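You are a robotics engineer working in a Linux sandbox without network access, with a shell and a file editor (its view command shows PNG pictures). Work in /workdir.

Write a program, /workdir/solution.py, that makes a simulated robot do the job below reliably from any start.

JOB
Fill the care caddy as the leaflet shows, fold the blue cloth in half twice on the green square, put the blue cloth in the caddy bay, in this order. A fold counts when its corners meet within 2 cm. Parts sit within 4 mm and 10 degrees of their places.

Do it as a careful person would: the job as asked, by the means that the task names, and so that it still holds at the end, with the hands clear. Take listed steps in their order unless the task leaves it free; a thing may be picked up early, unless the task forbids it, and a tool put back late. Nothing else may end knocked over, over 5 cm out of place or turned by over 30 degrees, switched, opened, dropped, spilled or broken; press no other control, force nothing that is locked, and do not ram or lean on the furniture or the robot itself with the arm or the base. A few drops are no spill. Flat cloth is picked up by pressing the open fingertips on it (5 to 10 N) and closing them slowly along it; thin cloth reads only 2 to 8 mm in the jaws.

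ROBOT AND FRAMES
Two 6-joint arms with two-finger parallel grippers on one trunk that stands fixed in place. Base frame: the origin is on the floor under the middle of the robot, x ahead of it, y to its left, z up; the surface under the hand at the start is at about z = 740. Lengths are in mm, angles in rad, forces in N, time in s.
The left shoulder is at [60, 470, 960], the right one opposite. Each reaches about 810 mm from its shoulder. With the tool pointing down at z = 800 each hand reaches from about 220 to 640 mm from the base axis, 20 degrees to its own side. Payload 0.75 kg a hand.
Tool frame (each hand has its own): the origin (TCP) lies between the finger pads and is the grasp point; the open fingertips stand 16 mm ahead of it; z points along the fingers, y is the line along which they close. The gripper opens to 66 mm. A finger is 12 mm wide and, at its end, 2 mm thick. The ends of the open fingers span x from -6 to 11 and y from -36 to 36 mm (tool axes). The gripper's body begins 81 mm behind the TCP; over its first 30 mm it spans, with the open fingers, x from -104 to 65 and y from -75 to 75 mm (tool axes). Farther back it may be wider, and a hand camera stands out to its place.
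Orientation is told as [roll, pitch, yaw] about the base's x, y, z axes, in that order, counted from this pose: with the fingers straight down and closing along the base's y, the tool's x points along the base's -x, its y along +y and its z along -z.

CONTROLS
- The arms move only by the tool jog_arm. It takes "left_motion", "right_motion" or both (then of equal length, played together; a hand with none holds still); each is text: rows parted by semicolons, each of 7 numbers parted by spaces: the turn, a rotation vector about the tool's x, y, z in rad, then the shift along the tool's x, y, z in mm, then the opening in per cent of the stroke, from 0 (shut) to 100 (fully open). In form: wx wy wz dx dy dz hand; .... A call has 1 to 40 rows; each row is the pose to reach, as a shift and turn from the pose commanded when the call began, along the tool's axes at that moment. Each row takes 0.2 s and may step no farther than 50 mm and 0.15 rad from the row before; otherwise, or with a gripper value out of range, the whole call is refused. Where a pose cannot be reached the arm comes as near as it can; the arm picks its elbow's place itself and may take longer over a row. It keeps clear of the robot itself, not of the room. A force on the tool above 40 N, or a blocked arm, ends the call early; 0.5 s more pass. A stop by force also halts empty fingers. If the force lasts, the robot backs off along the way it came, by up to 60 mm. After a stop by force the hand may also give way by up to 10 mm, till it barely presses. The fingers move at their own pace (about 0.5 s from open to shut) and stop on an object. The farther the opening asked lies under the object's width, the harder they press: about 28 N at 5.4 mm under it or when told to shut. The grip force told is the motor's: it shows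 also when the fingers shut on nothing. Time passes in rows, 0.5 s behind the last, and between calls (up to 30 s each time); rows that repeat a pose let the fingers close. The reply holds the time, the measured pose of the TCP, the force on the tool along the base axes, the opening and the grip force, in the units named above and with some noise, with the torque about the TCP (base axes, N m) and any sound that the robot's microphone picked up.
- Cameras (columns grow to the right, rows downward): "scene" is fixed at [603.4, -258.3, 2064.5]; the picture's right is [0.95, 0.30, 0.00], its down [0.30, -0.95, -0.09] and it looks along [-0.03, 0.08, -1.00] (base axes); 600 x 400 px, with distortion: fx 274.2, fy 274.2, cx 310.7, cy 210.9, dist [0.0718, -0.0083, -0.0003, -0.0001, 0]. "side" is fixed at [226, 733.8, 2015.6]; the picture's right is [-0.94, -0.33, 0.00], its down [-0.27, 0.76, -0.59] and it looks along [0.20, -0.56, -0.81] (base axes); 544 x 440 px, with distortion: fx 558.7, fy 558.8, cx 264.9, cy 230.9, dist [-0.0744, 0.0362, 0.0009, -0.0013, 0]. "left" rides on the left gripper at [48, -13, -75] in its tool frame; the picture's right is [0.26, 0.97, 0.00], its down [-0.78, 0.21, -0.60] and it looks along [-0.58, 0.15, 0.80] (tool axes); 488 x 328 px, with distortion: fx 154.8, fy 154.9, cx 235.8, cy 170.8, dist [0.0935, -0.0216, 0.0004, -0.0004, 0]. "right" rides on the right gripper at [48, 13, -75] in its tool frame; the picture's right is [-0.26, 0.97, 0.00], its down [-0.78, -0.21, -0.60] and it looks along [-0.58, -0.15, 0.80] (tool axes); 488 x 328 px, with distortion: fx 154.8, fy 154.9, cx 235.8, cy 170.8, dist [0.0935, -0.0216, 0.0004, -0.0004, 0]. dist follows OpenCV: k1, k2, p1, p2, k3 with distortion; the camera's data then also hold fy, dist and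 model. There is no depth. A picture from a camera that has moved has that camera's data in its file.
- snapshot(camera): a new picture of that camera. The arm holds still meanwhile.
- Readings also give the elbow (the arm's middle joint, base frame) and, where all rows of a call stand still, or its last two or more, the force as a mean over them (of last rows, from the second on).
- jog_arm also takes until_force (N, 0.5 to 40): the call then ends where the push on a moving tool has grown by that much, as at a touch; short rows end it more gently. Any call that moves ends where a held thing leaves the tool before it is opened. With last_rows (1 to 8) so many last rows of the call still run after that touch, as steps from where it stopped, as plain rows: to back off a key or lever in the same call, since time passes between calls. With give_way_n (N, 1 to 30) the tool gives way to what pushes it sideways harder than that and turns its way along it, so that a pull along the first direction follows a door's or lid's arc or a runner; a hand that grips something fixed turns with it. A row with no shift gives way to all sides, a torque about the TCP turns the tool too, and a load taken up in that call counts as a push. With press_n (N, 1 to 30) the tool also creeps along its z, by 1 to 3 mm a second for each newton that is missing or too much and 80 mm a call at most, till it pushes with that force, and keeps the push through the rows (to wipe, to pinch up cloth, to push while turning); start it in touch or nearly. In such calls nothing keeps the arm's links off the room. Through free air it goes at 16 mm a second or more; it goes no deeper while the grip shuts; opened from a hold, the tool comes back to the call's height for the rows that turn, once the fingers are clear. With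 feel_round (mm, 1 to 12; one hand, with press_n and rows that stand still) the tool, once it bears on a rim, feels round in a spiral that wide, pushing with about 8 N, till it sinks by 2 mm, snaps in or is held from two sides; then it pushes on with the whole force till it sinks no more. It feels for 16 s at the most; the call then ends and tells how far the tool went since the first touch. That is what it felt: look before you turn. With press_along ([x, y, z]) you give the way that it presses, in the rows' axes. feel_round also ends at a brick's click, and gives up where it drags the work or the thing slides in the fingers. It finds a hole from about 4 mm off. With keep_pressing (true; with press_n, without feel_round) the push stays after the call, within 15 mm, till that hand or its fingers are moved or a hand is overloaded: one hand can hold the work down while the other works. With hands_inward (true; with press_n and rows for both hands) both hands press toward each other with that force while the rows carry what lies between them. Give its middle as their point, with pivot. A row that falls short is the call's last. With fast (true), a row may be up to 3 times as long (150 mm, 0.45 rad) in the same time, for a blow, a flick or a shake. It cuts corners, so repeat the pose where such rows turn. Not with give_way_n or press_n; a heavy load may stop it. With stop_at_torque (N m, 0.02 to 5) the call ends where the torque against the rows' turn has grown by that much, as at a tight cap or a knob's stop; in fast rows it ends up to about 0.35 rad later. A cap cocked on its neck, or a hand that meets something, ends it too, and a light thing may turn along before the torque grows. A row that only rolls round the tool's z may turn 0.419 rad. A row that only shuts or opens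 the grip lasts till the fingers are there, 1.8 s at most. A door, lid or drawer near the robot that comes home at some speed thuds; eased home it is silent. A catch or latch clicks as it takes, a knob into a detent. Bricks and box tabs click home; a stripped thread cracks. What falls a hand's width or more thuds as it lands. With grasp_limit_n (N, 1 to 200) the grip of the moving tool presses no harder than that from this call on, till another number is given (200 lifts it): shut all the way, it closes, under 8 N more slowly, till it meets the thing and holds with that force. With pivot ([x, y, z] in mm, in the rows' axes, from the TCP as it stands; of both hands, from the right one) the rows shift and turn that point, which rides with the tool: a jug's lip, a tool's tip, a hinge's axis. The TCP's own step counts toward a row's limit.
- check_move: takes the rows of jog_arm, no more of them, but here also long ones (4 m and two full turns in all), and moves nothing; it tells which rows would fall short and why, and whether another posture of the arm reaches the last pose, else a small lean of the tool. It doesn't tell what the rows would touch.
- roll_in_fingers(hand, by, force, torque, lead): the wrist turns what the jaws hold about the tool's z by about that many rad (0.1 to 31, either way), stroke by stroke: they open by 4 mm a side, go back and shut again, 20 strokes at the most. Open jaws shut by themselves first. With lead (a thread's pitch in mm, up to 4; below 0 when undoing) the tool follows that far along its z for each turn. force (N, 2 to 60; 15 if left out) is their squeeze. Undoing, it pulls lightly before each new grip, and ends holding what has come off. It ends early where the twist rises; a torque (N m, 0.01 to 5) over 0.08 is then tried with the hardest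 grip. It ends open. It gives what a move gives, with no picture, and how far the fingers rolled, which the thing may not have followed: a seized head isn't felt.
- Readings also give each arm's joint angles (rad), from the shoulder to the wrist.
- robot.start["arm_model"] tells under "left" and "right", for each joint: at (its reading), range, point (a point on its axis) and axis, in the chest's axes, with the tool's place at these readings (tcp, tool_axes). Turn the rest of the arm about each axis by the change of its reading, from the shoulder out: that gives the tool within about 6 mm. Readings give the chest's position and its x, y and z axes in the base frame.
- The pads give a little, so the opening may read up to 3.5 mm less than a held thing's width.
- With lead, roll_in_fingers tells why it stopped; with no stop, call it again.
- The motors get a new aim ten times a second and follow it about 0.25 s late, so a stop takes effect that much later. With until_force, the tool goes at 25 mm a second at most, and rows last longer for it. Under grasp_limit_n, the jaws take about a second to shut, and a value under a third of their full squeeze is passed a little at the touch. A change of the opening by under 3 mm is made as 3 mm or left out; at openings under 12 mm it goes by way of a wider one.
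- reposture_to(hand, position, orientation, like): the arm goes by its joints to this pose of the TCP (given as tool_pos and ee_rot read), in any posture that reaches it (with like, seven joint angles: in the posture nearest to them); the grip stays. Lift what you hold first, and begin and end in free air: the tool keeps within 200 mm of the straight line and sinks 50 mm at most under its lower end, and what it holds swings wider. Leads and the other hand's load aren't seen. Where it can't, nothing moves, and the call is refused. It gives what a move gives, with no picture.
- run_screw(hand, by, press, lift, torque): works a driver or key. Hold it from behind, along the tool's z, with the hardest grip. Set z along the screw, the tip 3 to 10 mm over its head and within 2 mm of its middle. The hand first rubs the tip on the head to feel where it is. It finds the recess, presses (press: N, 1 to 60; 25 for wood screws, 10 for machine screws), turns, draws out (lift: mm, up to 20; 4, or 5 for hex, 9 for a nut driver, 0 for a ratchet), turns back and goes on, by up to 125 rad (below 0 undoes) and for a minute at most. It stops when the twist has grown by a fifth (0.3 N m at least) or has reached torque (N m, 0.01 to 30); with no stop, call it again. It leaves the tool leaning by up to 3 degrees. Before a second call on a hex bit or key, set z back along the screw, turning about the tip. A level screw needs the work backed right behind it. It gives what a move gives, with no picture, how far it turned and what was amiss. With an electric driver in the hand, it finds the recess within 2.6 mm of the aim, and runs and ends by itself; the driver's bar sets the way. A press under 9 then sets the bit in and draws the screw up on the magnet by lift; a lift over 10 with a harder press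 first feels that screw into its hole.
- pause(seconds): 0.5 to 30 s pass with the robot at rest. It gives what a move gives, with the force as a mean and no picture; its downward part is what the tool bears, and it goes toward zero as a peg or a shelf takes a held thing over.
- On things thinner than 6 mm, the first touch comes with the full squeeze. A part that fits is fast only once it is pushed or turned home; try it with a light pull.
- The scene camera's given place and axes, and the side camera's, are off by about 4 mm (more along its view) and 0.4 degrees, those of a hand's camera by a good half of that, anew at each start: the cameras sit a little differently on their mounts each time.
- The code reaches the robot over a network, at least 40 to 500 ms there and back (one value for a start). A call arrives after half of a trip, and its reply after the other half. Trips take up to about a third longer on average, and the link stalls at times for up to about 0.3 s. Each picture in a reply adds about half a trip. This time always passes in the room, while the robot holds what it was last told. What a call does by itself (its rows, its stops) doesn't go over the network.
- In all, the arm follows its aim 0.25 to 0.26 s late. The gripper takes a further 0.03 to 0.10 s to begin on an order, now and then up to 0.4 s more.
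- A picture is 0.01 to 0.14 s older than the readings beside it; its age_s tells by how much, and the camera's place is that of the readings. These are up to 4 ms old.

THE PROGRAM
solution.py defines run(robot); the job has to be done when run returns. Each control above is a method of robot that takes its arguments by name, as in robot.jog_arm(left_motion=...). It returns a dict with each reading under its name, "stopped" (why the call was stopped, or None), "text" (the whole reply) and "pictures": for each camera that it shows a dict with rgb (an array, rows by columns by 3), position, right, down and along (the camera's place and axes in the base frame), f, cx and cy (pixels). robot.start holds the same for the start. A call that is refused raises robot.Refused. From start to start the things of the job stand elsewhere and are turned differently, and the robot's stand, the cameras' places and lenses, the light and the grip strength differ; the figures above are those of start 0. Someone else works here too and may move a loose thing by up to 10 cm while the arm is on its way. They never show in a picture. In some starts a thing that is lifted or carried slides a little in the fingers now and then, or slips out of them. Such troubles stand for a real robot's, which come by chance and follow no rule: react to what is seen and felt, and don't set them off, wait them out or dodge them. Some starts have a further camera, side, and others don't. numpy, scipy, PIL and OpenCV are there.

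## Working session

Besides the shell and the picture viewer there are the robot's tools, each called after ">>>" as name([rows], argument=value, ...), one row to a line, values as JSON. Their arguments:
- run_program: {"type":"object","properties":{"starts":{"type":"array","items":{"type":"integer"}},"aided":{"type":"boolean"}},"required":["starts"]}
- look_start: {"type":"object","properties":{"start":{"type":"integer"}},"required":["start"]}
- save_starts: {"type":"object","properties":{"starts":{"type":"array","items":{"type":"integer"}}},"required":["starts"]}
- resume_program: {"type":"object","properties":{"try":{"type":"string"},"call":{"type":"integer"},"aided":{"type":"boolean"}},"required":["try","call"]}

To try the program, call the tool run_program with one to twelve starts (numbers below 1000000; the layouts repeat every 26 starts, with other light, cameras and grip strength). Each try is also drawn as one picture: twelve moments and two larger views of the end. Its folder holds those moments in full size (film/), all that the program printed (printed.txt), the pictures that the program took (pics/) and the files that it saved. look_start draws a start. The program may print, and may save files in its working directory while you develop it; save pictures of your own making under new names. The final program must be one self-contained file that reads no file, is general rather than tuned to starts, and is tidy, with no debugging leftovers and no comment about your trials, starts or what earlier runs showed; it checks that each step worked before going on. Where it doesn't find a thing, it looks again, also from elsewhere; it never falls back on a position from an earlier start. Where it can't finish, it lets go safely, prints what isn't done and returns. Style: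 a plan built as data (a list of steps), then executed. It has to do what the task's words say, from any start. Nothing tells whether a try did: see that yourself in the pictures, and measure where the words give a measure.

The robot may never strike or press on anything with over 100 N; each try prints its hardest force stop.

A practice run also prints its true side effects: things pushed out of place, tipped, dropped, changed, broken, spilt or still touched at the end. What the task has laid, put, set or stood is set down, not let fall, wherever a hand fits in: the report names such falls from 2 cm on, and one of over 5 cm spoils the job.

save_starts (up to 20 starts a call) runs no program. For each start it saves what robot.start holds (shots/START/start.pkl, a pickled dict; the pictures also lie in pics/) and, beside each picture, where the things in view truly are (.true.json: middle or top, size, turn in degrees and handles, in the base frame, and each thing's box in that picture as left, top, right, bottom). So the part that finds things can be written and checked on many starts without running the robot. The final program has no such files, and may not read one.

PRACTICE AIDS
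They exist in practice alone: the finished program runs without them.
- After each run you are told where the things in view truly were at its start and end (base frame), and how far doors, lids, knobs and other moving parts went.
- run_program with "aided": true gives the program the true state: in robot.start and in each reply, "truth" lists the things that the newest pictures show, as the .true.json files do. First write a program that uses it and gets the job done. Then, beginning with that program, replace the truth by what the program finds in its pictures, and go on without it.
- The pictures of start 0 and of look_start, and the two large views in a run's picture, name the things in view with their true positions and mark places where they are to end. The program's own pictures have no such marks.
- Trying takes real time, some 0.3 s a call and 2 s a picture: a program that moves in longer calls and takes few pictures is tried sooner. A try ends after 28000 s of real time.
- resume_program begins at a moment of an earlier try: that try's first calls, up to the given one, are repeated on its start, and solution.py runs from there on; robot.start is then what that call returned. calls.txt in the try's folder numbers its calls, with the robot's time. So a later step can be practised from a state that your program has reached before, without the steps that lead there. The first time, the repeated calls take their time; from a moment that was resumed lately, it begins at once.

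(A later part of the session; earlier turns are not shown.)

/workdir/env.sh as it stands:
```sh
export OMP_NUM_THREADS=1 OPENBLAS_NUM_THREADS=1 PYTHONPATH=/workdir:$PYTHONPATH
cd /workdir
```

```bash
cd /workdir; cat src/30_picture.py src/40_calibration.py
```

```text
# ---------------------------------------------------------------- pictures

def camera_pose(data):
    u, _, vt = np.linalg.svd(np.array([data["right"], data["down"], data["along"]], float).T)
    return pose(data["position"], u @ vt)


def white_of(rgb):
    """How a camera renders the light grey of the table, judged from the pale things in one picture."""
    pixels = rgb.reshape(-1, 3)[::5].astype(np.float32)
    bright, dim = pixels.max(1), pixels.min(1)
    pale = (bright - dim < 0.25 * bright) & (bright < 253)
    if pale.sum() < 200:
        return np.full(3, max(np.percentile(bright, 90), 60), np.float32)
    cast = np.median(pixels[pale & (dim >= np.percentile(dim[pale], 75))], 0)
    return np.float32(cast / cast.mean() * max(np.percentile(dim, 94), 120))


class Picture:
    """A picture with its camera, scaled to make the table white; one from a hand follows its arm's calibration."""

    def __init__(self, data, arm=None):
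        self.focal = np.array([data["f"], data.get("fy", data["f"])], float)
        self.centre = np.array([data["cx"], data["cy"]], float) - 0.5
        self.dist = np.array(data.get("dist", np.zeros(5)), float)
        self.camera = camera_pose(data)
        self.arm = arm
        self.raw = data["rgb"]
        self.size = self.raw.shape[:2]
        if arm:
            self.reading, self.joints, self.width = self.camera @ inverse(arm.told_mount), arm.joints, arm.width
            self.update()
        else:
            self.hidden, self.rgb = np.zeros(self.size, np.uint8), self.raw / white_of(self.raw)

    def update(self):
        self.tool = self.arm.corrected(self.reading, self.joints)
        self.camera = self.tool @ self.arm.true_mount()
        self.hidden, self.rgb = finger_mask(self), self.raw / self.arm.white

    @property
    def eye(self):
        return self.camera[:3, 3]

    def pixels(self, points, camera=None):
        local = apply(inverse(self.camera if camera is None else camera), points)
        depth = np.maximum(local[..., 2], 0.05 * np.hypot(local[..., 0], local[..., 1]) + 1e-6)
        x, y = local[..., 0] / depth, local[..., 1] / depth
        k1, k2, p1, p2, k3 = self.dist
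        r2 = np.minimum(x * x + y * y, 3.6)
        gain = 1 + r2 * (k1 + r2 * (k2 + r2 * k3))
        bent = np.stack([x * gain + 2 * p1 * x * y + p2 * (r2 + 2 * x * x),
                         y * gain + p1 * (r2 + 2 * y * y) + 2 * p2 * x * y], -1)
        return bent * self.focal + self.centre

    def rays(self, pixels):
        flat = (np.asarray(pixels, float).reshape(-1, 2) - self.centre) / self.focal
        flat = cv2.undistortPointsIter(flat[:, None], np.eye(3), self.dist, None, None, (3, 30, 1e-9))[:, 0]
        return unit(np.c_[flat, np.ones(len(flat))] @ self.camera[:3, :3].T)

    def on_plane(self, pixels, z):
        rays = self.rays(pixels)
        return self.eye + rays * (z - self.eye[2]) / np.minimum(rays[:, 2:], -1e-3)

    def sample(self, layer, pixels, outside=0.0):
        flat = pixels.reshape(-1, 2).astype(np.float32)
        count = len(flat)
        flat = np.resize(flat, (count // 1024 + 1, 1024, 2))
        values = cv2.remap(layer, flat, None, cv2.INTER_LINEAR, borderValue=(outside,) * 4)
        return values.reshape(-1, *layer.shape[2:])[:count].reshape(pixels.shape[:-1] + layer.shape[2:])

    def shows(self, pixels):
        return self.sample(self.hidden, pixels, 255) == 0

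    def find_edges(self, edges, reach):
        """Look across each expected edge for the place where its colour signal falls off."""
        at = self.pixels(edges.points)
        along = self.pixels(edges.points + 0.1 * edges.tangents) - at
        across = unit(np.c_[-along[:, 1], along[:, 0]])
        across *= np.sign(np.sum(across * (self.pixels(edges.points + 0.1 * edges.normals) - at), 1))[:, None]
        steps = np.arange(-reach - 1.5, reach + 1.51, 0.25)
        probes = at[:, None] + across[:, None] * steps[:, None]
        signal = np.einsum("nsc,nc->ns", self.sample(self.rgb, probes), edges.colours[:, :3])
        signal = np.maximum(signal + edges.colours[:, 3:], -0.03)
        fall = ndimage.gaussian_filter1d(signal[:, :-8] - signal[:, 8:], 1.5, axis=1)
        steps, rows = steps[4:-4], np.arange(len(at))
        peaks = np.zeros(fall.shape, bool)
        peaks[:, 1:-1] = (fall[:, 1:-1] >= fall[:, :-2]) & (fall[:, 1:-1] > fall[:, 2:])
        best = np.argmax(fall * peaks * np.exp(-0.5 * (steps / reach) ** 2), 1).clip(1, len(steps) - 2)
        before, peak, after = (fall[rows, best + k] for k in (-1, 0, 1))
        offset = steps[best] + 0.25 * np.clip(0.5 * (before - after) / np.minimum(before - 2 * peak + after, -1e-6), -1, 1)
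        visible = self.shows(probes[:, ::3]).all(1)
        return EdgeHits(at + across * offset[:, None], across, visible, visible & peaks[rows, best] & (peak > 0.035))


@dataclass
class Edges:
    """Points on expected edges; each one's colour signal is higher behind its normal than ahead of it."""
    points: np.ndarray
    tangents: np.ndarray
    normals: np.ndarray
    colours: np.ndarray

    @staticmethod
    def of(points, tangents, normals, colour):
        shape = np.shape(points)
        return Edges(*(np.broadcast_to(np.asarray(a, float), shape) for a in (points, tangents, normals)),
                     np.tile(SIGNALS[colour], (shape[0], 1)))

    @staticmethod
    def join(parts):
        return Edges(*(np.vstack(arrays) for arrays in zip(*(vars(part).values() for part in parts))))

    def moved(self, frame):
        axes = frame[:3, :3].T
        return Edges(apply(frame, self.points), self.tangents @ axes, self.normals @ axes, self.colours)

    def only(self, chosen):
        return Edges(*(array[chosen] for array in vars(self).values()))


@dataclass
class EdgeHits:
    pixels: np.ndarray
    across: np.ndarray
    visible: np.ndarray
    found: np.ndarray

    def misses(self, pixels):
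        return np.sum((pixels - self.pixels) * self.across, 1)[self.found]


SIGNALS = {                       # weights of red, green, blue and one that make a colour stand out from the table
    "red": (1.0, -0.6, -0.4, 0), "yellow": (0.5, 0.5, -1.0, 0), "purple": (0.6, -1.1, 0.5, 0),
    "orange": (1.0, 0.0, -1.0, 0), "green": (-1.0, 1.3, -0.3, 0), "blue": (-0.6, -0.4, 1.0, 0),
    "dark": (-0.33, -0.34, -0.33, 1), "light": (0.33, 0.34, 0.33, 0),
}


def signal_of(rgb, colour):
    return rgb @ np.float32(SIGNALS[colour][:3]) + SIGNALS[colour][3]


def rim(centre, radius, colour, count=24):
    around = circle(count)
    return Edges.of(np.asarray(centre) + radius * around, np.cross(UP, around), around, colour)


def rectangle(half_x, half_y, colour, spacing):
    sides = []
    for normal, depth, half in (((1, 0, 0), half_x, half_y), ((-1, 0, 0), half_x, half_y),
                                ((0, 1, 0), half_y, half_x), ((0, -1, 0), half_y, half_x)):
        tangent = np.cross(UP, normal)
        places = np.arange(-half + spacing / 2, half, spacing)[:, None]
        sides.append(Edges.of(depth * np.array(normal) + places * tangent, tangent, normal, colour))
    return Edges.join(sides)


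def descend(misses, values, tolerance, rounds=2):
    """Robust least squares for values that are expected within about one of zero."""
    for _ in range(rounds):
        miss = misses(values)
        if not len(miss):
            break
        slopes = np.array([misses(values + 1e-3 * step) - miss for step in np.eye(len(values))]).T / 1e-3
        weights = 1 / (1 + (miss / (tolerance + np.median(np.abs(miss)))) ** 2) / max(tolerance, 1) ** 2
        normal = slopes.T @ (weights[:, None] * slopes) + np.eye(len(values))
        values = values - np.linalg.solve(normal, slopes.T @ (weights * miss) + values)
    return values


def fit(edges_of, guess, pictures, spread, reaches, axes=np.eye(3)):
    """The pose near the guess at which a thing's edges lie on those in the pictures, and the share that then do.

    edges_of(eye) gives them in its own frame; spread tells how far it may be off along and about the axes (mm, degrees).
    """
    def frame_at(values):
        shift, twist = np.reshape(values * spread, (2, 3)) @ axes.T
        return pose(guess[:3, 3] + shift, turn(np.radians(twist)) @ guess[:3, :3])

    def misses(values):
        frame = frame_at(values)
        return np.concatenate([hits.misses(picture.pixels(apply(frame, points))) for picture, points, hits in terms])

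    values = np.zeros(6)
    for reach in reaches:
        terms, frame = [], frame_at(values)
        for picture in pictures:
            edges = edges_of(apply(inverse(frame), picture.eye))
            terms.append((picture, edges.points, picture.find_edges(edges.moved(frame), reach)))
        values = descend(misses, values, reach / 4)
    visible = sum(hits.visible.sum() for _, _, hits in terms)
    return frame_at(values), np.sum(np.abs(misses(values)) < 0.8) / max(visible, 12)


# ---------------------------------------------------------------- caddy, green square and calibration

CADDY_HALF = (95.0, 150.0)        # in the caddy's frame the bay lies towards -y, the pockets towards +y
HOLES = {"tub": (45.0, 117.8, 23.5), "bottle": (-45.0, 117.8, 17.25),           # x, y, radius
         "red": (60.0, 61.2, 11.25), "yellow": (0.0, 61.2, 11.25), "purple": (-60.0, 61.2, 11.25)}
RING_COLOURS = ("red", "yellow", "purple")
RING_RADIUS = 16.0
BAY_CENTRE, BAY_HALF = np.array([0.0, -55.0, 0.0]), 90.0
SQUARE_HALF = 300.0
SQUARE_EDGES = rectangle(SQUARE_HALF, SQUARE_HALF, "green", 15)


def caddy_edges(eye, holes=HOLES):
    """The caddy's edges in its own frame, without those whose near wall would blur them."""
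    parts = []
    for name, (x, y, radius) in ((name, HOLES[name]) for name in holes):
        if name in RING_COLOURS:
            hole = rim((x, y, 0), radius, name)
            parts += [rim((x, y, 0), RING_RADIUS, name),
                      Edges(hole.points, hole.tangents, -hole.normals, hole.colours)]
        else:
            parts.append(rim((x, y, 0), radius, "dark", 32))
    outline = rectangle(*CADDY_HALF, "dark", 10)
    facing = np.sum((eye - outline.points) * outline.normals, 1) > 0
    return Edges.join(parts + [outline.only(~facing)])


def leaflet_block(caddy):
    """The room behind the caddy, where the leaflet leans."""
    foot = caddy @ pose([CADDY_HALF[0] + 20, -100, TABLE - DECK], turn([0, np.radians(27), 0]))
    return Block(foot @ pose([100, 0, 150]), (100, 380, 150))


def table_grid(x_range, y_range, step, z):
    x, y = np.meshgrid(np.arange(*x_range, step), np.arange(*y_range, step), indexing="ij")
    return np.stack([x, y, np.full(x.shape, z)], -1)


def find_caddy(picture):
    """The caddy's pose from its three coloured rings, with a score, as this picture alone shows it."""
    step = 2.0
    grid = table_grid((200, 900), (-300, 550), step, DECK)
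    pixels = picture.pixels(grid)
    rgb = picture.sample(picture.rgb, pixels) * picture.shows(pixels)[..., None]
    distance = np.hypot(*np.mgrid[-12:13, -12:13]) * step
    on, inside, outside = (np.float32(m / m.sum()) for m in
                           (abs(distance - 13.6) < 2.6, distance < 7, abs(distance - 22) < 2.5))
    dark = np.clip((0.85 - cv2.filter2D(rgb.min(2), -1, outside)) * 4, 0, 1)
    peaks = {}
    for colour in RING_COLOURS:
        signal = signal_of(rgb, colour).clip(0)
        ring, core, surround = (cv2.filter2D(signal, -1, kernel) for kernel in (on, inside, outside))
        score = (ring - np.maximum(core, surround)) * dark
        found = np.argwhere((score == ndimage.maximum_filter(score, 9)) & (score > 0.015))
        peaks[colour] = sorted(((score[i, j], *grid[i, j]) for i, j in found), reverse=True)[:6]
    best = 0.0, None
    for triple in itertools.product(*peaks.values()):
        scores, (red, yellow, purple) = np.array(triple)[:, 0], np.array(triple)[:, 1:]
        score = np.prod(scores) ** (1 / 3)
        if 95 < norm(red - purple) < 150 and norm(yellow - (red + purple) / 2) < 6 and score > best[0]:
            yaw = np.radians(bearing(red - purple))
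            centre = yellow - turn([0, 0, yaw]) @ [*HOLES["yellow"][:2], 0]
            best = score, (flat_pose(*centre[:2], yaw, DECK), picture.pixels(np.array([red, yellow, purple])))
    return best


def find_square(pictures):
    """The green square's pose: where a square of its size covers most green and is rimmed by least."""
    step = 5.0
    grid = table_grid((0, 1200), (-1300, 200), step, TABLE)
    green = np.zeros(grid.shape[:2], np.float32)
    for picture in pictures:
        pixels = picture.pixels(grid)
        rgb = picture.sample(picture.rgb, pixels)
        seen = picture.shows(pixels) & (rgb.max(2) > 0.3) & (signal_of(rgb, "blue") < 0.15)
        green += np.where(signal_of(rgb, "green") > 0.18 * rgb.max(2), 1, -1) * seen
    offsets = np.stack(np.mgrid[-88:89, -88:89], -1) * step
    best = 0.0, None
    for yaw in np.radians(np.arange(-44, 45, 2)):
        kernel = np.float32(np.abs(offsets @ turn([0, 0, yaw])[:2, :2]).max(2) < SQUARE_HALF)
        score = cv2.filter2D(green, -1, kernel / kernel.sum(), borderType=cv2.BORDER_CONSTANT)
        if score.max() > best[0]:
            best = score.max(), flat_pose(*grid.reshape(-1, 3)[score.argmax(), :2], yaw)
    return best[1] if best[0] > 0.4 else None


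def find_mount(arm, pictures):
    """Correct the camera's place on the hand by where the open fingers show in its pictures."""
    outlines = []
    for side in (-1, 1):
        for start, end, normal in (((7.8, 2.8, 16), (17.0, 20.9, -28), (1, 0.5, 0)),
                                   ((-0.7, -0.2, 16), (-16.3, 4.1, -28), (-0.3, -1, 0))):
            points = (np.linspace(start, end, 45)[12:] + [0, pictures[0].width / 2, 0]) * [1, side, 1]
            outlines.append(Edges.of(points, unit(points[1] - points[0]), np.multiply(normal, [1, side, 1]), "dark"))
    blur = copy.copy(pictures[0])
    blur.rgb, blur.hidden, blur.camera = np.mean([p.rgb for p in pictures], 0), 0 * blur.hidden, arm.mount
    hand, _ = fit(lambda eye: Edges.join(outlines), np.eye(4), [blur], (2.5, 2, 4, 0.1, 0.1, 0.1), (12, 8, 5, 3, 2))
    arm.mount = inverse(hand) @ arm.mount


ERROR_SCALE = np.r_[np.radians([2, 1, 1, 5, 3, 3]), 5, 5, 1.0, 0.5, 0.5, 0.5, np.radians([0.25] * 3)]


class Calibration:
    """Finds the errors of both arms' readings together with the places of the caddy and the square."""

    def __init__(self, arms, caddy, square):
        self.arms, self.guesses = arms, (caddy, square)
        self.pictures, self.rings = [], []
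        self.values = np.zeros(15 * len(arms) + 6)

    def unpack(self, values):
        errors = {arm: values[15 * k:15 * k + 15] * ERROR_SCALE for k, arm in enumerate(self.arms)}
        marks = [guess @ flat_pose(15 * x, 15 * y, 0.04 * yaw, 0)
                 for guess, (x, y, yaw) in zip(self.guesses, values[-6:].reshape(2, 3))]
        return errors, marks

    def add(self, picture):
        """Take in a picture; its rings, where they show, give the first rough correction."""
        picture.update()
        self.pictures.append(picture)
        score, found = find_caddy(picture)
        if score > 0.06 and norm(found[0][:3, 3] - self.guesses[0][:3, 3]) < 120:
            centres = [[*HOLES[colour][:2], 0] for colour in RING_COLOURS]
            self.rings.append((picture, 0, centres, lambda at: 3 * (at - found[1]).ravel()))
            self.solve(self.rings, 3.0)

    def refine(self, reaches=(30, 20, 14, 10, 7, 5, 3.5, 2.5, 1.5)):
        """Fit the edges from coarse to fine; returns for each arm the share of visible edge points that fit."""
        for reach in reaches:
            terms, fitting = [], {arm: [] for arm in self.arms}
            for picture in self.pictures:
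                caddy, square = self.unpack(self.values)[1]
                marks = [(1, square, SQUARE_EDGES)]
                if reach < 15:
                    marks.append((0, caddy, caddy_edges(apply(inverse(caddy), picture.eye), HOLES if reach < 6 else ())))
                for index, mark, edges in marks:
                    edges = edges.only(np.linalg.norm(apply(mark, edges.points) - picture.eye, axis=1) < 650)
                    if len(edges.points):
                        hits = picture.find_edges(edges.moved(mark), reach)
                        terms.append((picture, index, edges.points, hits.misses))
                        good = np.sum(np.abs(hits.misses(picture.pixels(apply(mark, edges.points)))) < 0.8)
                        fitting[picture.arm].append((good, hits.visible.sum()))
            self.solve(terms + self.rings * (reach > 3), reach / 4, rounds=2)
        return {arm: good / max(visible, 1) for arm in self.arms for good, visible in [np.sum(fitting[arm], 0)]}

    def balance(self):
        """Take each camera's white from the table beside the caddy."""
        points = apply(self.caddy, table_grid((-220, -110), (-120, 150), 8, TABLE - DECK).reshape(-1, 3))
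        for arm in self.arms:
            seen = np.vstack([p.sample(p.raw, p.pixels(points))[p.shows(p.pixels(points))]
                              for p in self.pictures if p.arm is arm]).astype(np.float32)
            if len(seen) > 200:
                arm.white = np.median(seen[seen.min(1) >= np.percentile(seen.min(1), 50)], 0)
        for picture in self.pictures:
            picture.update()

    def solve(self, terms, tolerance, rounds=3):
        def misses(values):
            errors, marks = self.unpack(values)
            cameras = {p: p.arm.corrected(p.reading, p.joints, errors[p.arm]) @ p.arm.true_mount(errors[p.arm])
                       for p in {term[0] for term in terms}}
            return np.concatenate([measure(picture.pixels(apply(marks[index], points), cameras[picture]))
                                   for picture, index, points, measure in terms])

        self.values = descend(misses, self.values, tolerance, rounds)
        errors, (self.caddy, self.square) = self.unpack(self.values)
        for arm in self.arms:
            arm.errors = errors[arm]
        for picture in self.pictures:
            picture.update()


TRAVEL = TABLE + 170              # at this height of the tool everything on the table is passed over


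def views(arm, target, blocks, spins, gazes, heights):
    """Poses from which the hand's camera looks down on the target, gaze degrees beside the tool's axis."""
    for swing, tilt, spin, gaze, height in itertools.product((-25, 0, 25), (-20, -5, 10, 25, 40), spins, gazes, heights):
        tool = tool_pose((0, 0, 0), arm.heading_to(target) + swing, tilt, spin)
        sight = tool[:3, :3] @ turn([0, -np.radians(gaze), 0])[:, 2]
        eye = apply(tool, arm.mount[:3, 3])
        tool = shifted(tool, target - (target[2] - height - eye[2]) / min(sight[2], -0.01) * sight - eye)
        joints = arm.joints_for(tool)
        if (sight[2] < -0.6 and tool[0, 3] > 290 and arm.slack(tool) > 5 and abs(joints[3]) < 1.25
                and clearance(apply(tool, np.vstack([HAND_POINTS, [0, 0, FINGERTIP]])), blocks) > 45):
            yield tool, joints, sight


def unlike_views(arm, target, count, blocks):
    """Some views of the target from postures as unlike as can be."""
    options = [(joints * [4, 2, 2, 2, 1.5, 1], tool) for tool, joints, _ in
               views(arm, target, blocks, range(-120, 121, 30), (5, 28), (TRAVEL, TRAVEL + 70))]
    chosen = sorted(options, key=lambda option: abs(option[0][3]) + abs(option[0][5]))[:1]
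    while 0 < len(chosen) < min(count, len(options)):
        chosen.append(max(options, key=lambda option: min(norm(option[0] - c[0]) for c in chosen)))
    return [tool for _, tool in sorted(chosen, key=lambda option: option[0][5])]


def best_view(arm, target, blocks, height=TRAVEL + 30, sight=(0.2, 0, -1), gazes=(15,)):
    """The view of the target that comes nearest to the wanted line of sight, if there is any."""
    options = [(np.degrees(np.arccos(min(has @ unit(sight), 1))) + 8 * abs(joints[3]) + 5 * abs(joints[5]), tool)
               for tool, joints, has in views(arm, target, blocks, range(-90, 91, 30), gazes, (height,))]
    return min(options, key=lambda option: option[0])[1] if options else None


def park(arm):
    """Lift the hand and take it aside, out of the other's way."""
    rise(arm)
    heading = 0 if arm.name == "left" else -25
    arm.swing(tool_pose(arm.shoulder + 290 * level(heading) + [0, 0, 40], heading))


def rise(arm, height=TRAVEL):
    if arm.tool[2, 3] < height - 15:
        arm.lift(height)


def calibrate(robot, left, right):
    """Look at the caddy and the square from many sides until the arms' errors are known."""
    pictures = [Picture(data, {"left": left, "right": right}.get(name))
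                for name, data in robot.start["pictures"].items()]
    park(right)
    caddy = square = None
    for y in (200, 50, 350, -50, None):
        score, found = max(map(find_caddy, pictures), key=lambda result: result[0])
        caddy = found[0] if score > 0.08 else None
        square = find_square(pictures)
        if y is None or (caddy is not None and square is not None):
            break
        left.swing(tool_pose([380, y, TRAVEL + 70], -20))
        pictures += [left.look(), right.look(), Picture(robot.snapshot(camera="scene")["pictures"]["scene"])]
    if caddy is None or square is None:
        raise Trouble("the caddy or the green square is not to be seen")
    calibration = Calibration((left, right), caddy, square)
    holes = apply(caddy, [0, 80, 0])
    corners = sorted(apply(square, [(x, y, 0) for x in (-260, 260) for y in (-260, 260)]),
                     key=lambda corner: corner[0])[:2]
    for arm, targets in ((left, [(holes, 7)]), (right, [(apply(caddy, [0, 20, 0]), 4)] + [(corner, 3) for corner in corners])):
        pictures = []
        for target, count in targets:
            for tool in unlike_views(arm, target, count, ROBOT_BLOCKS + [leaflet_block(caddy)]):
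                arm.swing(tool)
                pictures.append(arm.look())
        park(arm)
        find_mount(arm, pictures)
        for picture in pictures:
            calibration.add(picture)
    calibration.balance()
    shares = calibration.refine()
    print(f"calibrated on {len(calibration.pictures)} pictures;",
          ", ".join(f"{share:.0%} of the {arm.name} camera's edges fit" for arm, share in shares.items()))
    calibration.rings = []
    return calibration
```

```bash
cd /workdir; cat src/50_parts.py src/55_bench.py
```

```text
# ---------------------------------------------------------------- the parts and how they are found

HUES = {"red": (2, 12), "orange": (34, 8), "yellow": (46, 7), "green": (143, 18), "purple": (266, 18),
        "blue": (213, 16)}        # middle and spread, in degrees


def likeness(rgb, colour):
    """How surely each pixel has this colour, from 0 to 1."""
    hue, saturation, value = np.moveaxis(cv2.cvtColor(np.float32(rgb), cv2.COLOR_RGB2HSV), -1, 0)
    if colour == "dark":
        return np.clip((0.6 - value) * 5, 0, 1) * np.clip((0.45 - saturation) * 5, 0, 1)
    middle, spread = HUES[colour]
    return np.exp(-0.5 * (((hue - middle + 180) % 360 - 180) / spread) ** 2) * np.clip((saturation - 0.2) * 5, 0, 1)


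@dataclass(eq=False)
class Part:
    """A round thing; its frame has its origin in its foot and z along its axis."""
    name: str
    profile: list                 # from the foot's middle on: radius, height, colour of the face up to there
    marks: list                   # heights on the axis with the colour that shows there
    bodies: list                  # the cylinders that enclose it: radius, height
    grip: float                   # the height at which it is held
    pose: np.ndarray = None
    home: bool = False

    @property
    def radius(self):
        return self.bodies[0][0]

    @property
    def height(self):
        return self.bodies[-1][1]

    @property
    def upright(self):
        return self.pose[2, 2] > 0.8

    def middle(self, frame=None):
        return apply(self.pose if frame is None else frame, UP * self.grip)

    def blocks(self, frame=None):
        frame = self.pose if frame is None else frame
        return [Block(frame @ pose(UP * height / 2), (radius, height / 2), round=True) for radius, height in self.bodies]

    def edges(self, eye):
        """The outlines of its coloured faces as seen from this point of its frame."""
        corners = np.array([(0, 0)] + [step[:2] for step in self.profile], float)
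        colours = [step[2] for step in self.profile]
        slopes = unit(np.diff(corners, axis=0))
        around, found = circle(28), []

        def at(direction, section):
            return section[0] * direction + section[1] * UP

        def facing(k):
            return np.sum(unit(eye - at(around, corners[k])) * at(around, (slopes[k, 1], -slopes[k, 0])), 1)

        for k, colour in enumerate(colours):
            if colour is None:
                continue
            for other, corner, sign in ((k - 1, k, -1), (k + 1, k + 1, 1)):
                if 0 <= other < len(colours):
                    rim_points = Edges.of(at(around, corners[corner]), np.cross(UP, around), sign * at(around, slopes[k]), colour)
                    found.append(rim_points.only((facing(k) > 0) & (facing(other) <= 0) if colours[other] == colour else
                                                 facing(k) > 0.2))
            (radius, height), (outward, upward) = corners[k], slopes[k]
            across = upward * np.hypot(*eye[:2])
            towards = radius * upward + (eye[2] - height) * outward
            if abs(towards) < 0.9 * abs(across):
                for side in (-1, 1):
                    direction = level(bearing(eye) + side * np.degrees(np.arccos(towards / across)))
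                    count = int(norm(corners[k + 1] - corners[k]) / 2.5)
                    points = np.linspace(at(direction, corners[k]), at(direction, corners[k + 1]), count + 2)[1:-1]
                    found.append(Edges.of(points, at(direction, slopes[k]), at(direction, (upward, -outward)), colour))
        return Edges.join(found)


def make_parts():
    parts = [
        Part("tub", [(22.2, 0, None), (22.2, 17, None), (22.2, 36, "green"), (22.2, 46.4, None), (17.9, 46.4, None),
                     (0, 46.4, "orange")], [(25, "green"), (46, "orange")], [(22, 48)], 38),
        Part("lid", [(23.9, 0.5, "green"), (23.9, 13, "green"), (0, 13, "green")], [(7, "green")], [(24, 13)], 6.5),
        Part("bottle", [(15.9, 0, "orange"), (15.9, 19.7, "orange"), (15.9, 47, None), (15.9, 54.3, "orange"),
                        (5.8, 69.2, "orange"), (0, 69.2, None)], [(8, "orange"), (58, "orange")], [(16, 66), (7, 90)], 45),
        Part("cap", [(9, 0, "dark"), (9, 21, "dark"), (6.5, 25, "dark"), (0, 25, "dark")],
             [(6, "dark"), (19, "dark")], [(9, 25)], 13)]
    parts += [Part(colour, [(9.8, 0, colour), (9.8, 49.4, colour), (4.6, 54.3, colour), (0, 54.3, colour)],
                   [(10, colour), (27, colour), (44, colour)], [(10, 54), (bristles, 107)], 40)
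              for colour, bristles in zip(RING_COLOURS, (8.5, 6.5, 4.5))]
    return {part.name: part for part in parts}


def lying_pose(part, heading):
    return pose(UP * part.radius, turn([0, 0, np.radians(heading)]) @ turn([0, np.pi / 2, 0]))


def resting_spread(frame, across=8.0):
    """How far a thing that stands or lies on something may be off a guess."""
    return (across, across, 1.5, 0.7, 0.7, 0.0) if frame[2, 2] > 0.8 else (across, across, 1.5, 1.5, 1.5, 15.0)


def candidates(part, pictures, grid, count=5):
    """The poses on the grid at which the part's colours show on its axis and not beside it."""
    step, slices = grid[1, 0, 0] - grid[0, 0, 0], {}

    def seen(colour, point):
        height = round(point[2])
        if (colour, height) not in slices:
            total, views = 0, 0
            for picture in pictures:
                pixels = picture.pixels(grid + UP * height)
                weight = picture.shows(pixels) / np.sum((grid - picture.eye) ** 2, -1) * 300 ** 2
                total, views = total + weight * picture.sample(likeness(picture.rgb, colour), pixels), views + weight
            slices[colour, height] = ndimage.gaussian_filter(total / (views + 0.2), part.radius / 3 / step)
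        return np.roll(slices[colour, height], -np.round(point[:2] / step).astype(int), (0, 1))

    found = []
    for frames in ([np.eye(4)], [lying_pose(part, heading) for heading in range(0, 360, 20)]):
        frames = [shifted(frame, -part.middle(frame) * [1, 1, 0]) for frame in frames]
        scores = []
        for frame in frames:
            beside = [way for way in circle(8) @ frame[:3, :3].T if abs(way[2]) < 0.1]
            scores.append(np.mean([seen(colour, mark) - np.mean([seen(colour, mark + (part.radius + 8) * way) for way in beside], 0)
                                   for height, colour in part.marks for mark in [apply(frame, UP * height)]], 0))
        best, which = np.max(scores, 0), np.argmax(scores, 0)
        peaks = np.argwhere((best == ndimage.maximum_filter(best, int(25 / step))) & (best > max(0.06, 0.3 * best.max())))
        for i, j in sorted(peaks, key=lambda peak: -best[tuple(peak)])[:count]:
            found.append(shifted(frames[which[i, j]], grid[i, j]))
    return found


def agreement(part, frame, pictures):
    """The share of the part's outline that shows as an edge with its colour just inside and another just outside."""
    fitting = visible = 0
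    for picture in pictures:
        edges = part.edges(apply(inverse(frame), picture.eye)).moved(frame)
        if not len(edges.points):
            continue
        hits, at = picture.find_edges(edges, 1.5), picture.pixels(edges.points)
        sides = picture.sample(picture.rgb, np.array([at - 1.5 * hits.across, at + 2.5 * hits.across]))
        inside, outside = sum(likeness(sides, colour) * np.all(edges.colours == SIGNALS[colour], 1)
                              for colour in {step[2] for step in part.profile if step[2]})
        close = np.abs(np.sum((at - hits.pixels) * hits.across, 1)) < 1.0
        weight = (200 / max(norm(picture.eye - frame[:3, 3]), 200)) ** 2
        fitting += weight * np.sum(hits.found * close * np.clip(2 * (inside - outside), 0, 1))
        visible += weight * hits.visible.sum()
    return fitting / max(visible, 12)


def end_for_end(part, frame):
    """A lying part's pose with its coloured length turned round."""
    middle = np.mean([height for height, _ in part.marks])
    return frame @ pose(2 * middle * UP, np.diag([1.0, -1.0, -1.0]))


def right_way_round(part, frame, pictures):
    """From -1 to 1, how surely a lying cap's black mouth or a brush's bristles are at the end where the pose has them."""
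    votes = 0.0
    for picture, (sign, way) in itertools.product(pictures, ((1, frame), (-1, end_for_end(part, frame)))):
        if part.name == "cap":
            pixels = picture.pixels(apply(way, 2 * circle(5)))
            facing = unit(way[:3, 3] - picture.eye) @ way[:3, 2]
            if facing > 0.4 and picture.shows(pixels).all():
                votes += sign * 3 * (facing - 0.4) * np.clip((0.11 - picture.sample(picture.rgb, pixels).mean()) * 20, -1, 1)
        elif part.name in RING_COLOURS:
            axis = apply(way, np.arange(76, 102, 3)[:, None] * UP)
            aside = 13 * unit(np.cross(axis - picture.eye, way[:3, 2]))
            pixels = picture.pixels(np.array([axis, axis + aside, axis - aside]))
            if picture.shows(pixels).all():
                on, *beside = picture.sample(picture.rgb, pixels)
                votes += sign * 2 * np.median(np.min(np.linalg.norm(beside - on, axis=-1), 0))
    return float(np.clip(votes, -1, 1))


def search(part, pictures, grid):
    """The part's possible poses in these pictures with their scores, the best first."""
    results = []
    for guess in candidates(part, pictures, grid):
        pair = []
        for frame in [guess] if guess[2, 2] > 0.5 else [guess, end_for_end(part, guess)]:
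            frame, _ = fit(part.edges, frame, pictures, resting_spread(frame), (5, 4, 3, 2, 1.5))
            score = agreement(part, frame, pictures)
            pair.append((score + 0.3 * (frame[2, 2] < 0.5) * right_way_round(part, frame, pictures), score, frame))
        results.append(max(pair, key=lambda option: option[0])[1:])
    return sorted(results, key=lambda result: -result[0] - 0.1 * (result[1][2, 2] > 0.5 and part.name != "cap"))


# ---------------------------------------------------------------- what is known about the bench

SEATS = {"lid": ("tub", 37.0), "cap": ("bottle", 68.0)}      # what they go on, and the height of their foot on it
LEAST_SCORE = {"cap": 0.68, "tub": 0.33, "bottle": 0.36}     # the agreement from which a part counts as found


class Bench:
    """The arms and the things on the table, as last seen."""

    def __init__(self, robot):
        self.robot = robot
        self.left, self.right = self.arms = Arm(robot, "left"), Arm(robot, "right")
        self.parts = make_parts()
        self.caddy = self.square = self.leaflet = self.busy = None

    def calibrate(self):
        calibration = calibrate(self.robot, self.left, self.right)
        self.caddy, self.square = calibration.caddy, calibration.square
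        self.leaflet = leaflet_block(self.caddy)

    def use(self, arm):
        """Give the table to this arm."""
        if self.busy not in (None, arm):
            park(self.busy)
        self.busy = arm

    def goal(self, part):
        """The pose in which the leaflet shows the part."""
        if part.name in SEATS:
            seat, height = SEATS[part.name]
            return pose(apply(self.parts[seat].pose, height * UP))
        return self.caddy @ pose([*HOLES[part.name][:2], FLOOR - DECK])

    def sight_caddy(self, picture):
        """The caddy's pose as this picture shows it; what is in the caddy is kept in step with it."""
        seen, share = fit(caddy_edges, self.caddy, [picture], (3, 3, 2, 0.3, 0.3, 0.7), (5, 3.5, 2.5, 1.5))
        print("   caddy %.2f" % share, (seen - self.caddy)[:3, 3], np.degrees(turn_vector(seen @ inverse(self.caddy))))
        if share < 0.25:
            return self.caddy
        change = flat_pose(*seen[:2, 3], np.radians(bearing(seen[:3, 0])), DECK) @ inverse(self.caddy)
        self.caddy = change @ self.caddy
        for part in self.parts.values():
            part.pose = change @ part.pose if part.home else part.pose
        return seen

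    def loose(self):
        return [part for part in self.parts.values() if not part.home]

    def fixtures(self):
        return ROBOT_BLOCKS + [self.leaflet, Block(self.caddy @ pose(-10 * UP), (*CADDY_HALF, 10))]

    def blocks(self, *without):
        return self.fixtures() + [block for part in self.parts.values()
                                  if part.pose is not None and part not in without for block in part.blocks()]

    def grid(self):
        """Where loose parts are looked for."""
        x, y = self.caddy[:2, 3]
        return table_grid((x - 252, x + 130), (y - 560, y + 190), 3, TABLE)

    def view(self, arm, target, **options):
        """A picture of the target, if this arm can get one."""
        tool = best_view(arm, target, self.fixtures(), **options)
        if tool is None:
            return []
        self.use(arm)
        rise(arm)
        arm.opening = STROKE
        arm.swing(tool)
        return [arm.look()]

    def find(self, part, pictures):
        """The part's pose on the table, if these pictures show it where nothing else is."""
        others = [block for other in self.parts.values() if other is not part and other.home for block in other.blocks()]
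        for score, frame in search(part, pictures, self.grid()):
            if score > LEAST_SCORE.get(part.name, 0.5) and clearance(part.middle(frame), self.fixtures() + others) > 0:
                return frame
        return None

    def survey(self, wanted):
        """Find the loose parts anew; look on from elsewhere while the wanted ones do not all show."""
        rounds = (((-150, -340), (-150, -220), (-150, -100), (-150, 10), (-150, 110)),
                  ((-60, -430), (-70, -280), (-80, -140), (-190, -40), (-190, 70)))
        pictures = []
        for part in self.loose():
            part.pose = None
        for spots, height, lean in zip(rounds, (TRAVEL + 85, TRAVEL + 20), (0.3, 0.1)):
            for x, y in spots:
                spot = apply(self.caddy, [x, y, TABLE - DECK])
                pictures += self.view(self.right if spot[1] < -30 else self.left, spot,
                                      height=height, sight=(lean, 0, -1), gazes=(8,))
            for part in self.loose():
                part.pose = self.find(part, pictures)
            if all(part.pose is not None for part in wanted):
                break
        return pictures

    def orient(self, part, pictures):
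        """Make sure which end of a lying part is which, from views along its axis if need be."""
        for arm, end in itertools.product(sorted(self.arms, key=lambda arm: arm.sign * part.pose[1, 3]), (-1, 1)):
            if abs(right_way_round(part, part.pose, pictures)) > 0.6:
                break
            sight = end * part.pose[:3, 2] * (1.1 if part.name == "cap" else 0.3) - UP
            pictures = pictures + self.view(arm, part.middle(), height=TRAVEL - 20, sight=sight, gazes=(5, 20, 35))
            part.pose, _ = fit(part.edges, part.pose, pictures[-1:], resting_spread(part.pose, 3), (4, 2.5, 1.5))
        if right_way_round(part, part.pose, pictures) < 0:
            part.pose = end_for_end(part, part.pose)
```

```bash
cd /workdir; cat src/60_handling.py src/65_filling.py exp/fill1.py dev/filllib.py dev/wrap.py build.py
```

```text
# ---------------------------------------------------------------- choosing how to hold a part

TILTS = [sign * tilt for tilt in (0, 10, 20, 30, 40, 50, 57, 65, 75, 90, 105, 120) for sign in (1, -1)][1:]
GAP = 7.0                         # between each opened finger and a part, at the least
EASY = 75.0                       # the cost up to which no better way is looked for


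def hand_points(opening):
    return np.vstack([HAND_POINTS, finger_points(opening)])


def held_at(part, frame):
    """The point of the tool that goes on the part's axis: near the fingertips for what is low."""
    return np.array([2.5, 0, 12.0 if part.middle(frame)[2] < TABLE + 21 else 0.0])


def holds(arm, part, frame, point, blocks, tilts=TILTS, wide=False):
    """For each tilt against its axis, the best way to hold the part at this pose: cost, tool pose and opening."""
    narrow = 2 * part.radius + 2 * GAP
    best, hands = {}, {opening: hand_points(opening) for opening in {narrow, min(narrow + 14 * wide, STROKE)}}
    blocks = [block for block in blocks if block.distance(frame[:3, 3]) < 300]
    down = bearing(frame[:3, :3].T @ -UP)
    for tilt in tilts:
        for heading in range(0, 360, 12) if frame[2, 2] > 0.8 else [down + 180 * (tilt < 0)]:
            tool = frame @ tool_pose(UP * part.grip, heading, tilt) @ pose(-point)
            if tool[2, 2] > -0.2 or arm.slack(tool) < 0 or arm.slack(shifted(tool, 90 * UP)) < -6:
                continue
            body = apply(tool, HAND_POINTS)
            if body[:, 2].min() < TABLE + 10 or clearance(body, part.blocks(frame)) < 3:
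                continue
            joints = np.abs(arm.joints_for(tool))
            strain = np.degrees(np.arccos(min(-tool[2, 2], 1))) / 3 + 100 / (arm.slack(tool) + 8) + 3 * joints[3] + 2 * joints[5]
            for opening, points in hands.items():
                points = apply(tool, points)
                room = clearance(points, blocks)
                if room > 4 and points[:, 2].min() > TABLE - 1:
                    way = strain + 100 / room + 60 / (opening - 2 * part.radius), tool, opening
                    best[tilt] = min(best.get(tilt, way), way, key=lambda option: option[0])
    return best


@dataclass
class Move:
    """A way for one arm to take a part to a pose."""
    cost: float
    arm: Arm
    part: Part
    goal: np.ndarray
    pick: np.ndarray
    place: np.ndarray
    opening: float


def cheapest(moves):
    return min(filter(None, moves), key=lambda move: move.cost, default=None)


def joined(arm, part, goal, picks, places):
    return cheapest(Move(cost + places[tilt][0], arm, part, goal, pick, places[tilt][1], opening)
                    for tilt, (cost, pick, opening) in picks.items() if tilt in places)


def moves_to(arms, part, goals, blocks):
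    """The best move of the part to each of these poses that one of the arms can take it to."""
    point = held_at(part, part.pose)
    picks = {arm: holds(arm, part, part.pose, point, blocks, wide=True) for arm in arms}
    for goal in goals if any(picks.values()) else ():
        move = cheapest(joined(arm, part, goal, picks[arm], holds(arm, part, goal, point, blocks, list(picks[arm])))
                        for arm in arms if picks[arm])
        if move:
            yield move


def resting_poses(bench, part, blocks, near_y):
    """Poses of the part on the free table before the caddy, those with most room and near that y first."""
    spots = apply(bench.caddy, table_grid((-210, -134), (-420, 141), 15, TABLE - DECK).reshape(-1, 3))
    room = np.min([block.distance(spots + 30 * UP) for block in blocks], 0)
    chosen = []
    for k in np.argsort(0.3 * np.abs(spots[:, 1] - near_y) + 0.1 * spots[:, 0] - np.minimum(room, 90)):
        if room[k] > part.radius + 18 and len(chosen) < 8 and all(norm(spots[k] - spot) > 40 for spot in chosen):
            chosen.append(spots[k])
            lying = [] if part.upright else [lying_pose(part, heading) for heading in range(0, 360, 45)]
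            for frame in [np.eye(4)] + lying:
                frame = shifted(frame, spots[k] - apply(frame, UP * part.height / 2) * [1, 1, 0])
                if clearance(apply(frame, np.linspace(0, part.height, 6)[:, None] * UP), blocks) > part.radius + 10:
                    yield frame


def way_home(bench, part, blocks):
    """The move that takes the part home, or to where the left arm can take it home from."""
    left, goal, places = bench.left, bench.goal(part), {}
    best = next(moves_to([left], part, [goal], blocks), None)
    if best and best.cost < EASY:
        return best
    for count, move in enumerate(moves_to(bench.arms, part, resting_poses(bench, part, blocks, 10), blocks)):
        point = held_at(part, move.goal)
        if point[2] not in places:
            places[point[2]] = holds(left, part, goal, point, blocks)
        picks = holds(left, part, move.goal, point, blocks, list(places[point[2]]), wide=True)
        onward = joined(left, part, goal, picks, places[point[2]])
        if onward:
            move.cost = 25 + (move.cost + onward.cost) / 2
            best = cheapest([best, move])
        if best and best.cost < EASY + count / 2:
            break
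    return best


def move_aside(bench, part, keep_off):
    """A move of the part to a free place outside these blocks."""
    blocks = bench.blocks(part)
    for near_y in (bench.caddy[1, 3] + 90, part.pose[1, 3]):
        move = next(moves_to(bench.arms, part, resting_poses(bench, part, blocks + keep_off, near_y), blocks), None)
        if move:
            return move
    return None


def next_move(bench, part):
    """The next move on the part's way home; that may be to set aside a part that is in the hand's way."""
    others = sorted((other for other in bench.loose() if other is not part and other.pose is not None),
                    key=lambda other: norm(other.middle() - part.middle()))
    for count in range(min(len(others), 3) + 1):
        for hindrances in itertools.combinations(others, count):
            move = way_home(bench, part, bench.blocks(part, *hindrances))
            if move and not hindrances:
                return move
            for other in hindrances if move else ():
                aside = move_aside(bench, other, [Block(pose(part.middle(frame)), (85, 200), round=True)
                                                  for frame in (part.pose, move.goal)])
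                if aside:
                    return aside
    raise Trouble(f"there is no way to take hold of the {part.name}")


# ---------------------------------------------------------------- moving parts

def travel(arm, tool, blocks, load=np.zeros((0, 3)), speed=200):
    """Go to a pose: straight up, across at the least height that is clear of the blocks, and straight down."""
    points, start = np.vstack([hand_points(max(arm.opening, arm.width)), load]), arm.tool
    for height in np.arange(max(start[2, 3], tool[2, 3]), TRAVEL + 160, 12):
        way = arm.arc(at_height(start, height), at_height(tool, height))
        swept = np.array([apply(arm.true_pose(way(s)), points) for s in np.linspace(0, 1, 25)])
        if swept[..., 2].min() > TABLE + 25 and clearance(swept, blocks) > 14:
            break
    else:
        height = max(start[2, 3], tool[2, 3], TRAVEL + 40)
    arrived = height < start[2, 3] + 2 or arm.lift(height, 0.6 * speed)
    arrived = arrived and arm.swing(at_height(tool, height), speed)
    if not (arrived and (height < tool[2, 3] + 2 or arm.lift(tool[2, 3], 0.6 * speed))):
        raise Trouble(f"the {arm.name} arm was stopped: {arm.reply['stopped'] or 'out of reach'}")


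def refit(part, frame, picture, spread, axes=np.eye(3)):
    """The part's pose near this one in a close picture, or None if it does not show there."""
    frame, _ = fit(part.edges, frame, [picture], spread, (8, 5, 3, 2, 1.5), axes)
    score = agreement(part, frame, [picture])
    print("   refit %s %.2f" % (part.name, score))
    return frame if score > 0.35 else None


def pick(bench, move):
    """Take the part as planned, after a look from above and one between the fingers; returns its pose in the tool."""
    arm, part, tool = move.arm, move.part, move.pick
    bench.use(arm)
    top = TABLE + (part.height if part.upright else 2 * part.radius)
    rise_by = max(top + 30 - apply(tool, FINGERTIP * UP)[2], 60)
    back = tool[:3, 2] * [1, 1, 0] * (0.5 * rise_by if top > TABLE + 60 else 0)
    arm.opening = move.opening
    travel(arm, shifted(tool, rise_by * UP - back), bench.blocks())
    for spread in (7.0, 2.5):
        seen = refit(part, part.pose, arm.look(), resting_spread(part.pose, spread))
        if seen is None or norm(part.middle(seen) - part.middle()) > 2 * spread:
            raise Trouble(f"the {part.name} is not where it was")
        tool, part.pose = carried(tool, part.pose, seen, part.grip * UP), seen
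        if spread > 5:
            if norm(back) > 8:
                arm.swing(shifted(tool, rise_by * UP), 100)
            arm.line(shifted(tool, 9 * UP), 80)
    arm.settle(tool, 1.0, 2.0, FINGERTIP * UP, tries=4)
    arm.creep((tool[2, 3] - arm.tool[2, 3]) * UP)
    held = inverse(arm.tool) @ part.pose
    print("   before closing", (arm.tool - tool)[:3, 3])
    arm.set_opening(0)
    print("   width", arm.width)
    if not 2 * part.radius - 6 < arm.width < 2 * part.radius + 3:
        raise Trouble(f"the fingers did not close on the {part.name}")
    axis = held[:3, 2] * [1, 0, 1]
    return carried(held, held, pose(part.middle(held) * [1, 0, 1] - part.grip * unit(axis),
                                    np.c_[np.zeros((3, 2)), unit(axis)]))


def put(bench, move, held):
    """Carry the held part to its goal, lower it there and let it go."""
    arm, part, goal = move.arm, move.part, move.goal
    homing = norm(goal - bench.goal(part)) < 1
    depth = 0.0 if not homing else DECK - FLOOR
    if homing and part.name in SEATS:
        depth = bench.parts[SEATS[part.name][0]].height - SEATS[part.name][1]
    load = apply(held, np.vstack([part.radius * circle(8) + h * UP for h in np.linspace(0, part.height, 5)]))

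    def tool_at(frame):
        return carried(move.place, move.place @ held, frame)

    part.pose = None
    hover = (depth + 10) * UP
    travel(arm, shifted(tool_at(goal), hover), bench.blocks(), load, 160)
    arm.settle(shifted(tool_at(goal), hover), 2.0, 2.0, held[:3, 3], tries=2)
    picture = arm.look()
    seen = refit(part, picture.tool @ held, picture, (2, 0.3, 3, 0.5, 4, 0.5), picture.tool[:3, :3])
    if seen is not None:
        print("   in hand", (inverse(picture.tool) @ seen - held)[:3, 3], np.degrees(turn_vector(inverse(picture.tool) @ seen @ inverse(held))))
        held = inverse(picture.tool) @ seen
    if homing:
        caddy = bench.sight_caddy(picture)
        goal = caddy @ inverse(bench.caddy) @ bench.goal(part)
    tool = tool_at(goal)
    print("   settled", arm.settle(tool, 0.5 if homing else 3, 1.5, held[:3, 3]), (arm.tool @ held - goal)[:3, 3])
    DEBUG(bench, arm, part, held, goal)
    arm.creep((tool[2, 3] - 2.5 - arm.tool[2, 3]) * UP)
    print("   lowered", (arm.tool @ held - goal)[:3, 3], arm.force)
    DEBUG(bench, arm, part, held, goal)
    if homing and part.name in SEATS:
        for force in (10, 18, 26):
            arm.set_opening(0, 10, press_n=force, press_along=[round(float(v), 4) for v in -arm.tool[2, :3]])
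            print("   pressed", force, (arm.tool @ held - goal)[:3, 3], arm.force, arm.reply.get("sound"))
            DEBUG(bench, arm, part, held, goal)
            if "click" in arm.reply["text"]:
                break
        arm.line(arm.tool, 50)
    arm.set_opening(2 * part.radius + 2 * GAP, 2)
    arm.lift(arm.tool[2, 3] + 35, 70)
    picture = arm.look()
    part.pose, part.home = goal, homing
    seen = refit(part, goal, picture, (3, 3, 4, 2, 2, 10 * (goal[2, 2] < 0.5)))
    if seen is not None:
        print("   seen", (seen - goal)[:3, 3], np.degrees(np.arccos(seen[2, 2])))
        part.pose = seen
    DEBUG(bench, arm, part, None, goal)


def DEBUG(*args):
    pass


from dev.filllib import *
def run(robot):
    b=bench_for(robot); pics=b.survey(list(b.parts.values())); print(errors(b))
    for p in b.loose():
        if p.pose is not None and not p.upright: b.orient(p,pics)
    robot.checkpoint(b,'surveyed')
    for n,p in b.parts.items():
        while not p.home:
            m=next_move(b,p); print(m.part.name,m.arm.name,'cost %.0f'%m.cost,m.goal[:3,3])
            put(b,m,pick(b,m))
        robot.checkpoint(b,n)
from dev.view import *
import lib,pickle
NAMES={'tub':'grease tub','lid':'grease tub lid','bottle':'oil bottle','cap':'oil bottle cap','red':'red nozzle brush','yellow':'yellow nozzle brush','purple':'purple nozzle brush'}
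def true_rel(robot,part):
    t=robot.truth.get(NAMES[part.name]); c=robot.truth['care caddy']
    if not t: return 'no truth'
    h=HOLES[SEATS.get(part.name,(part.name,))[0]]
    return 'TRUE %s foot %s tilt %s'%(np.array(t['centre'][:2])-c['centre'][:2]-h[:2],t['foot_top_z'],t['tilt'])
def debug(bench,arm,part,held,goal):
    p=arm.look(); print('     ',true_rel(bench.robot,part)); F=p.tool@held if held is not None else part.pose
    im=bgr(p); e=part.edges(apply(inverse(F),p.eye)).moved(F); c=caddy_edges(apply(inverse(bench.caddy),p.eye)).moved(bench.caddy)
    for pts,col in((e.points,(0,0,255)),(c.points,(0,255,255))):
        for u,v in p.pixels(pts): cv2.circle(im,(int(round(u)),int(round(v))),0,col,-1)
    shots.append(label(im[:260,70:400].copy(),part.name)); grid(shots,5,'shots.png')
shots=[]
lib.DEBUG=debug
def bench_for(robot,ck=None):
    if ck:
        b=robot.restore(ck); b.robot=b.left.robot=b.right.robot=robot; return b
    b=Bench(robot); b.calibrate(); robot.checkpoint(b,'calibrated'); return b
def errors(b):
    out=[]
    for n,p in b.parts.items():
        t=b.robot.truth.get(NAMES[n])
        out.append(n[:3]+(' ?' if p.pose is None else ' %.1f'%norm(apply(p.pose,UP*p.height/2)-from_truth(b,b.robot.truth,t['centre'])) if t else ' ghost'))
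    return ' '.join(out)
import pickle, time, sys, traceback, glob, os
import numpy as np
np.set_printoptions(linewidth=200,suppress=True,precision=1)
class Rec:
    def __init__(s,robot): s._r=robot; s.start=robot.start; s.Refused=robot.Refused; s.log=[]; s.base=0; s.truth={t['name']:t for t in robot.start.get('truth',[])}
    def __reduce__(s): return (dict,())
    def __getattr__(s,n):
        if n.startswith('_'): raise AttributeError(n)
        def call(**kw):
            r=getattr(s._r,n)(**kw); s.log.append((n,kw,r))
            for t in r.get('truth',[]) or []: s.truth[t['name']]=t
            extra=[l for l in r['text'].split('\n') if not l.startswith(('left_','right_','chest','clock','left joints','right joints','taken','stops so far'))]
            if extra or r['stopped']: print('   [%d]'%(s.base+len(s.log)),r['stopped'],extra)
            return r
        return call
    def checkpoint(s,state,name=''):
        import lib
        n=s.base+len(s.log); print(f'== checkpoint {n} {name}')
        pickle.dump((n,state,s.truth,s.log[-1][2].get('clock')),open(f'ck_{n:04d}.pkl','wb'))
    def restore(s,path):
        s.base,state,s.truth,_=pickle.load(open(path,'rb')); return state
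def recorded(f):
    def g(robot):
        r=Rec(robot); t=time.time()
        try: f(r)
        except Exception: traceback.print_exc(file=sys.stdout)
        finally: pickle.dump((r.start,r.log),open('log.pkl','wb')); print('calls %d wall %.0f cpu %.0f'%(len(r.log),time.time()-t,time.process_time()))
    return g
"""build.py [exp.py]: write lib.py (all of src); solution.py is the clean program, or a dev runner if an experiment is given."""
import sys,glob
src=''.join(open(f).read() for f in sorted(glob.glob('/workdir/src/*.py'))).rstrip()+'\n'
open('/workdir/lib.py','w').write(src)
if len(sys.argv)>1:
    src="import sys\nsys.path.insert(0,'/workdir')\nfrom lib import *\nfrom dev.wrap import *\n"+open(sys.argv[1]).read()+'\n\nrun=recorded(run)\n'
open('/workdir/solution.py','w').write(src)
```

```bash
cd /workdir; . ./env.sh; python build.py exp/fill1.py; cat solution.py | head -8; pkill -f sim/o4.py; tail -3 v/o4S.txt v/o4H.txt
```

```text
import sys
sys.path.insert(0,'/workdir')
from lib import *
from dev.wrap import *
from dev.filllib import *
def run(robot):
    b=bench_for(robot); pics=b.survey(list(b.parts.values())); print(errors(b))
    for p in b.loose():tail: option used in invalid context -- 3
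```

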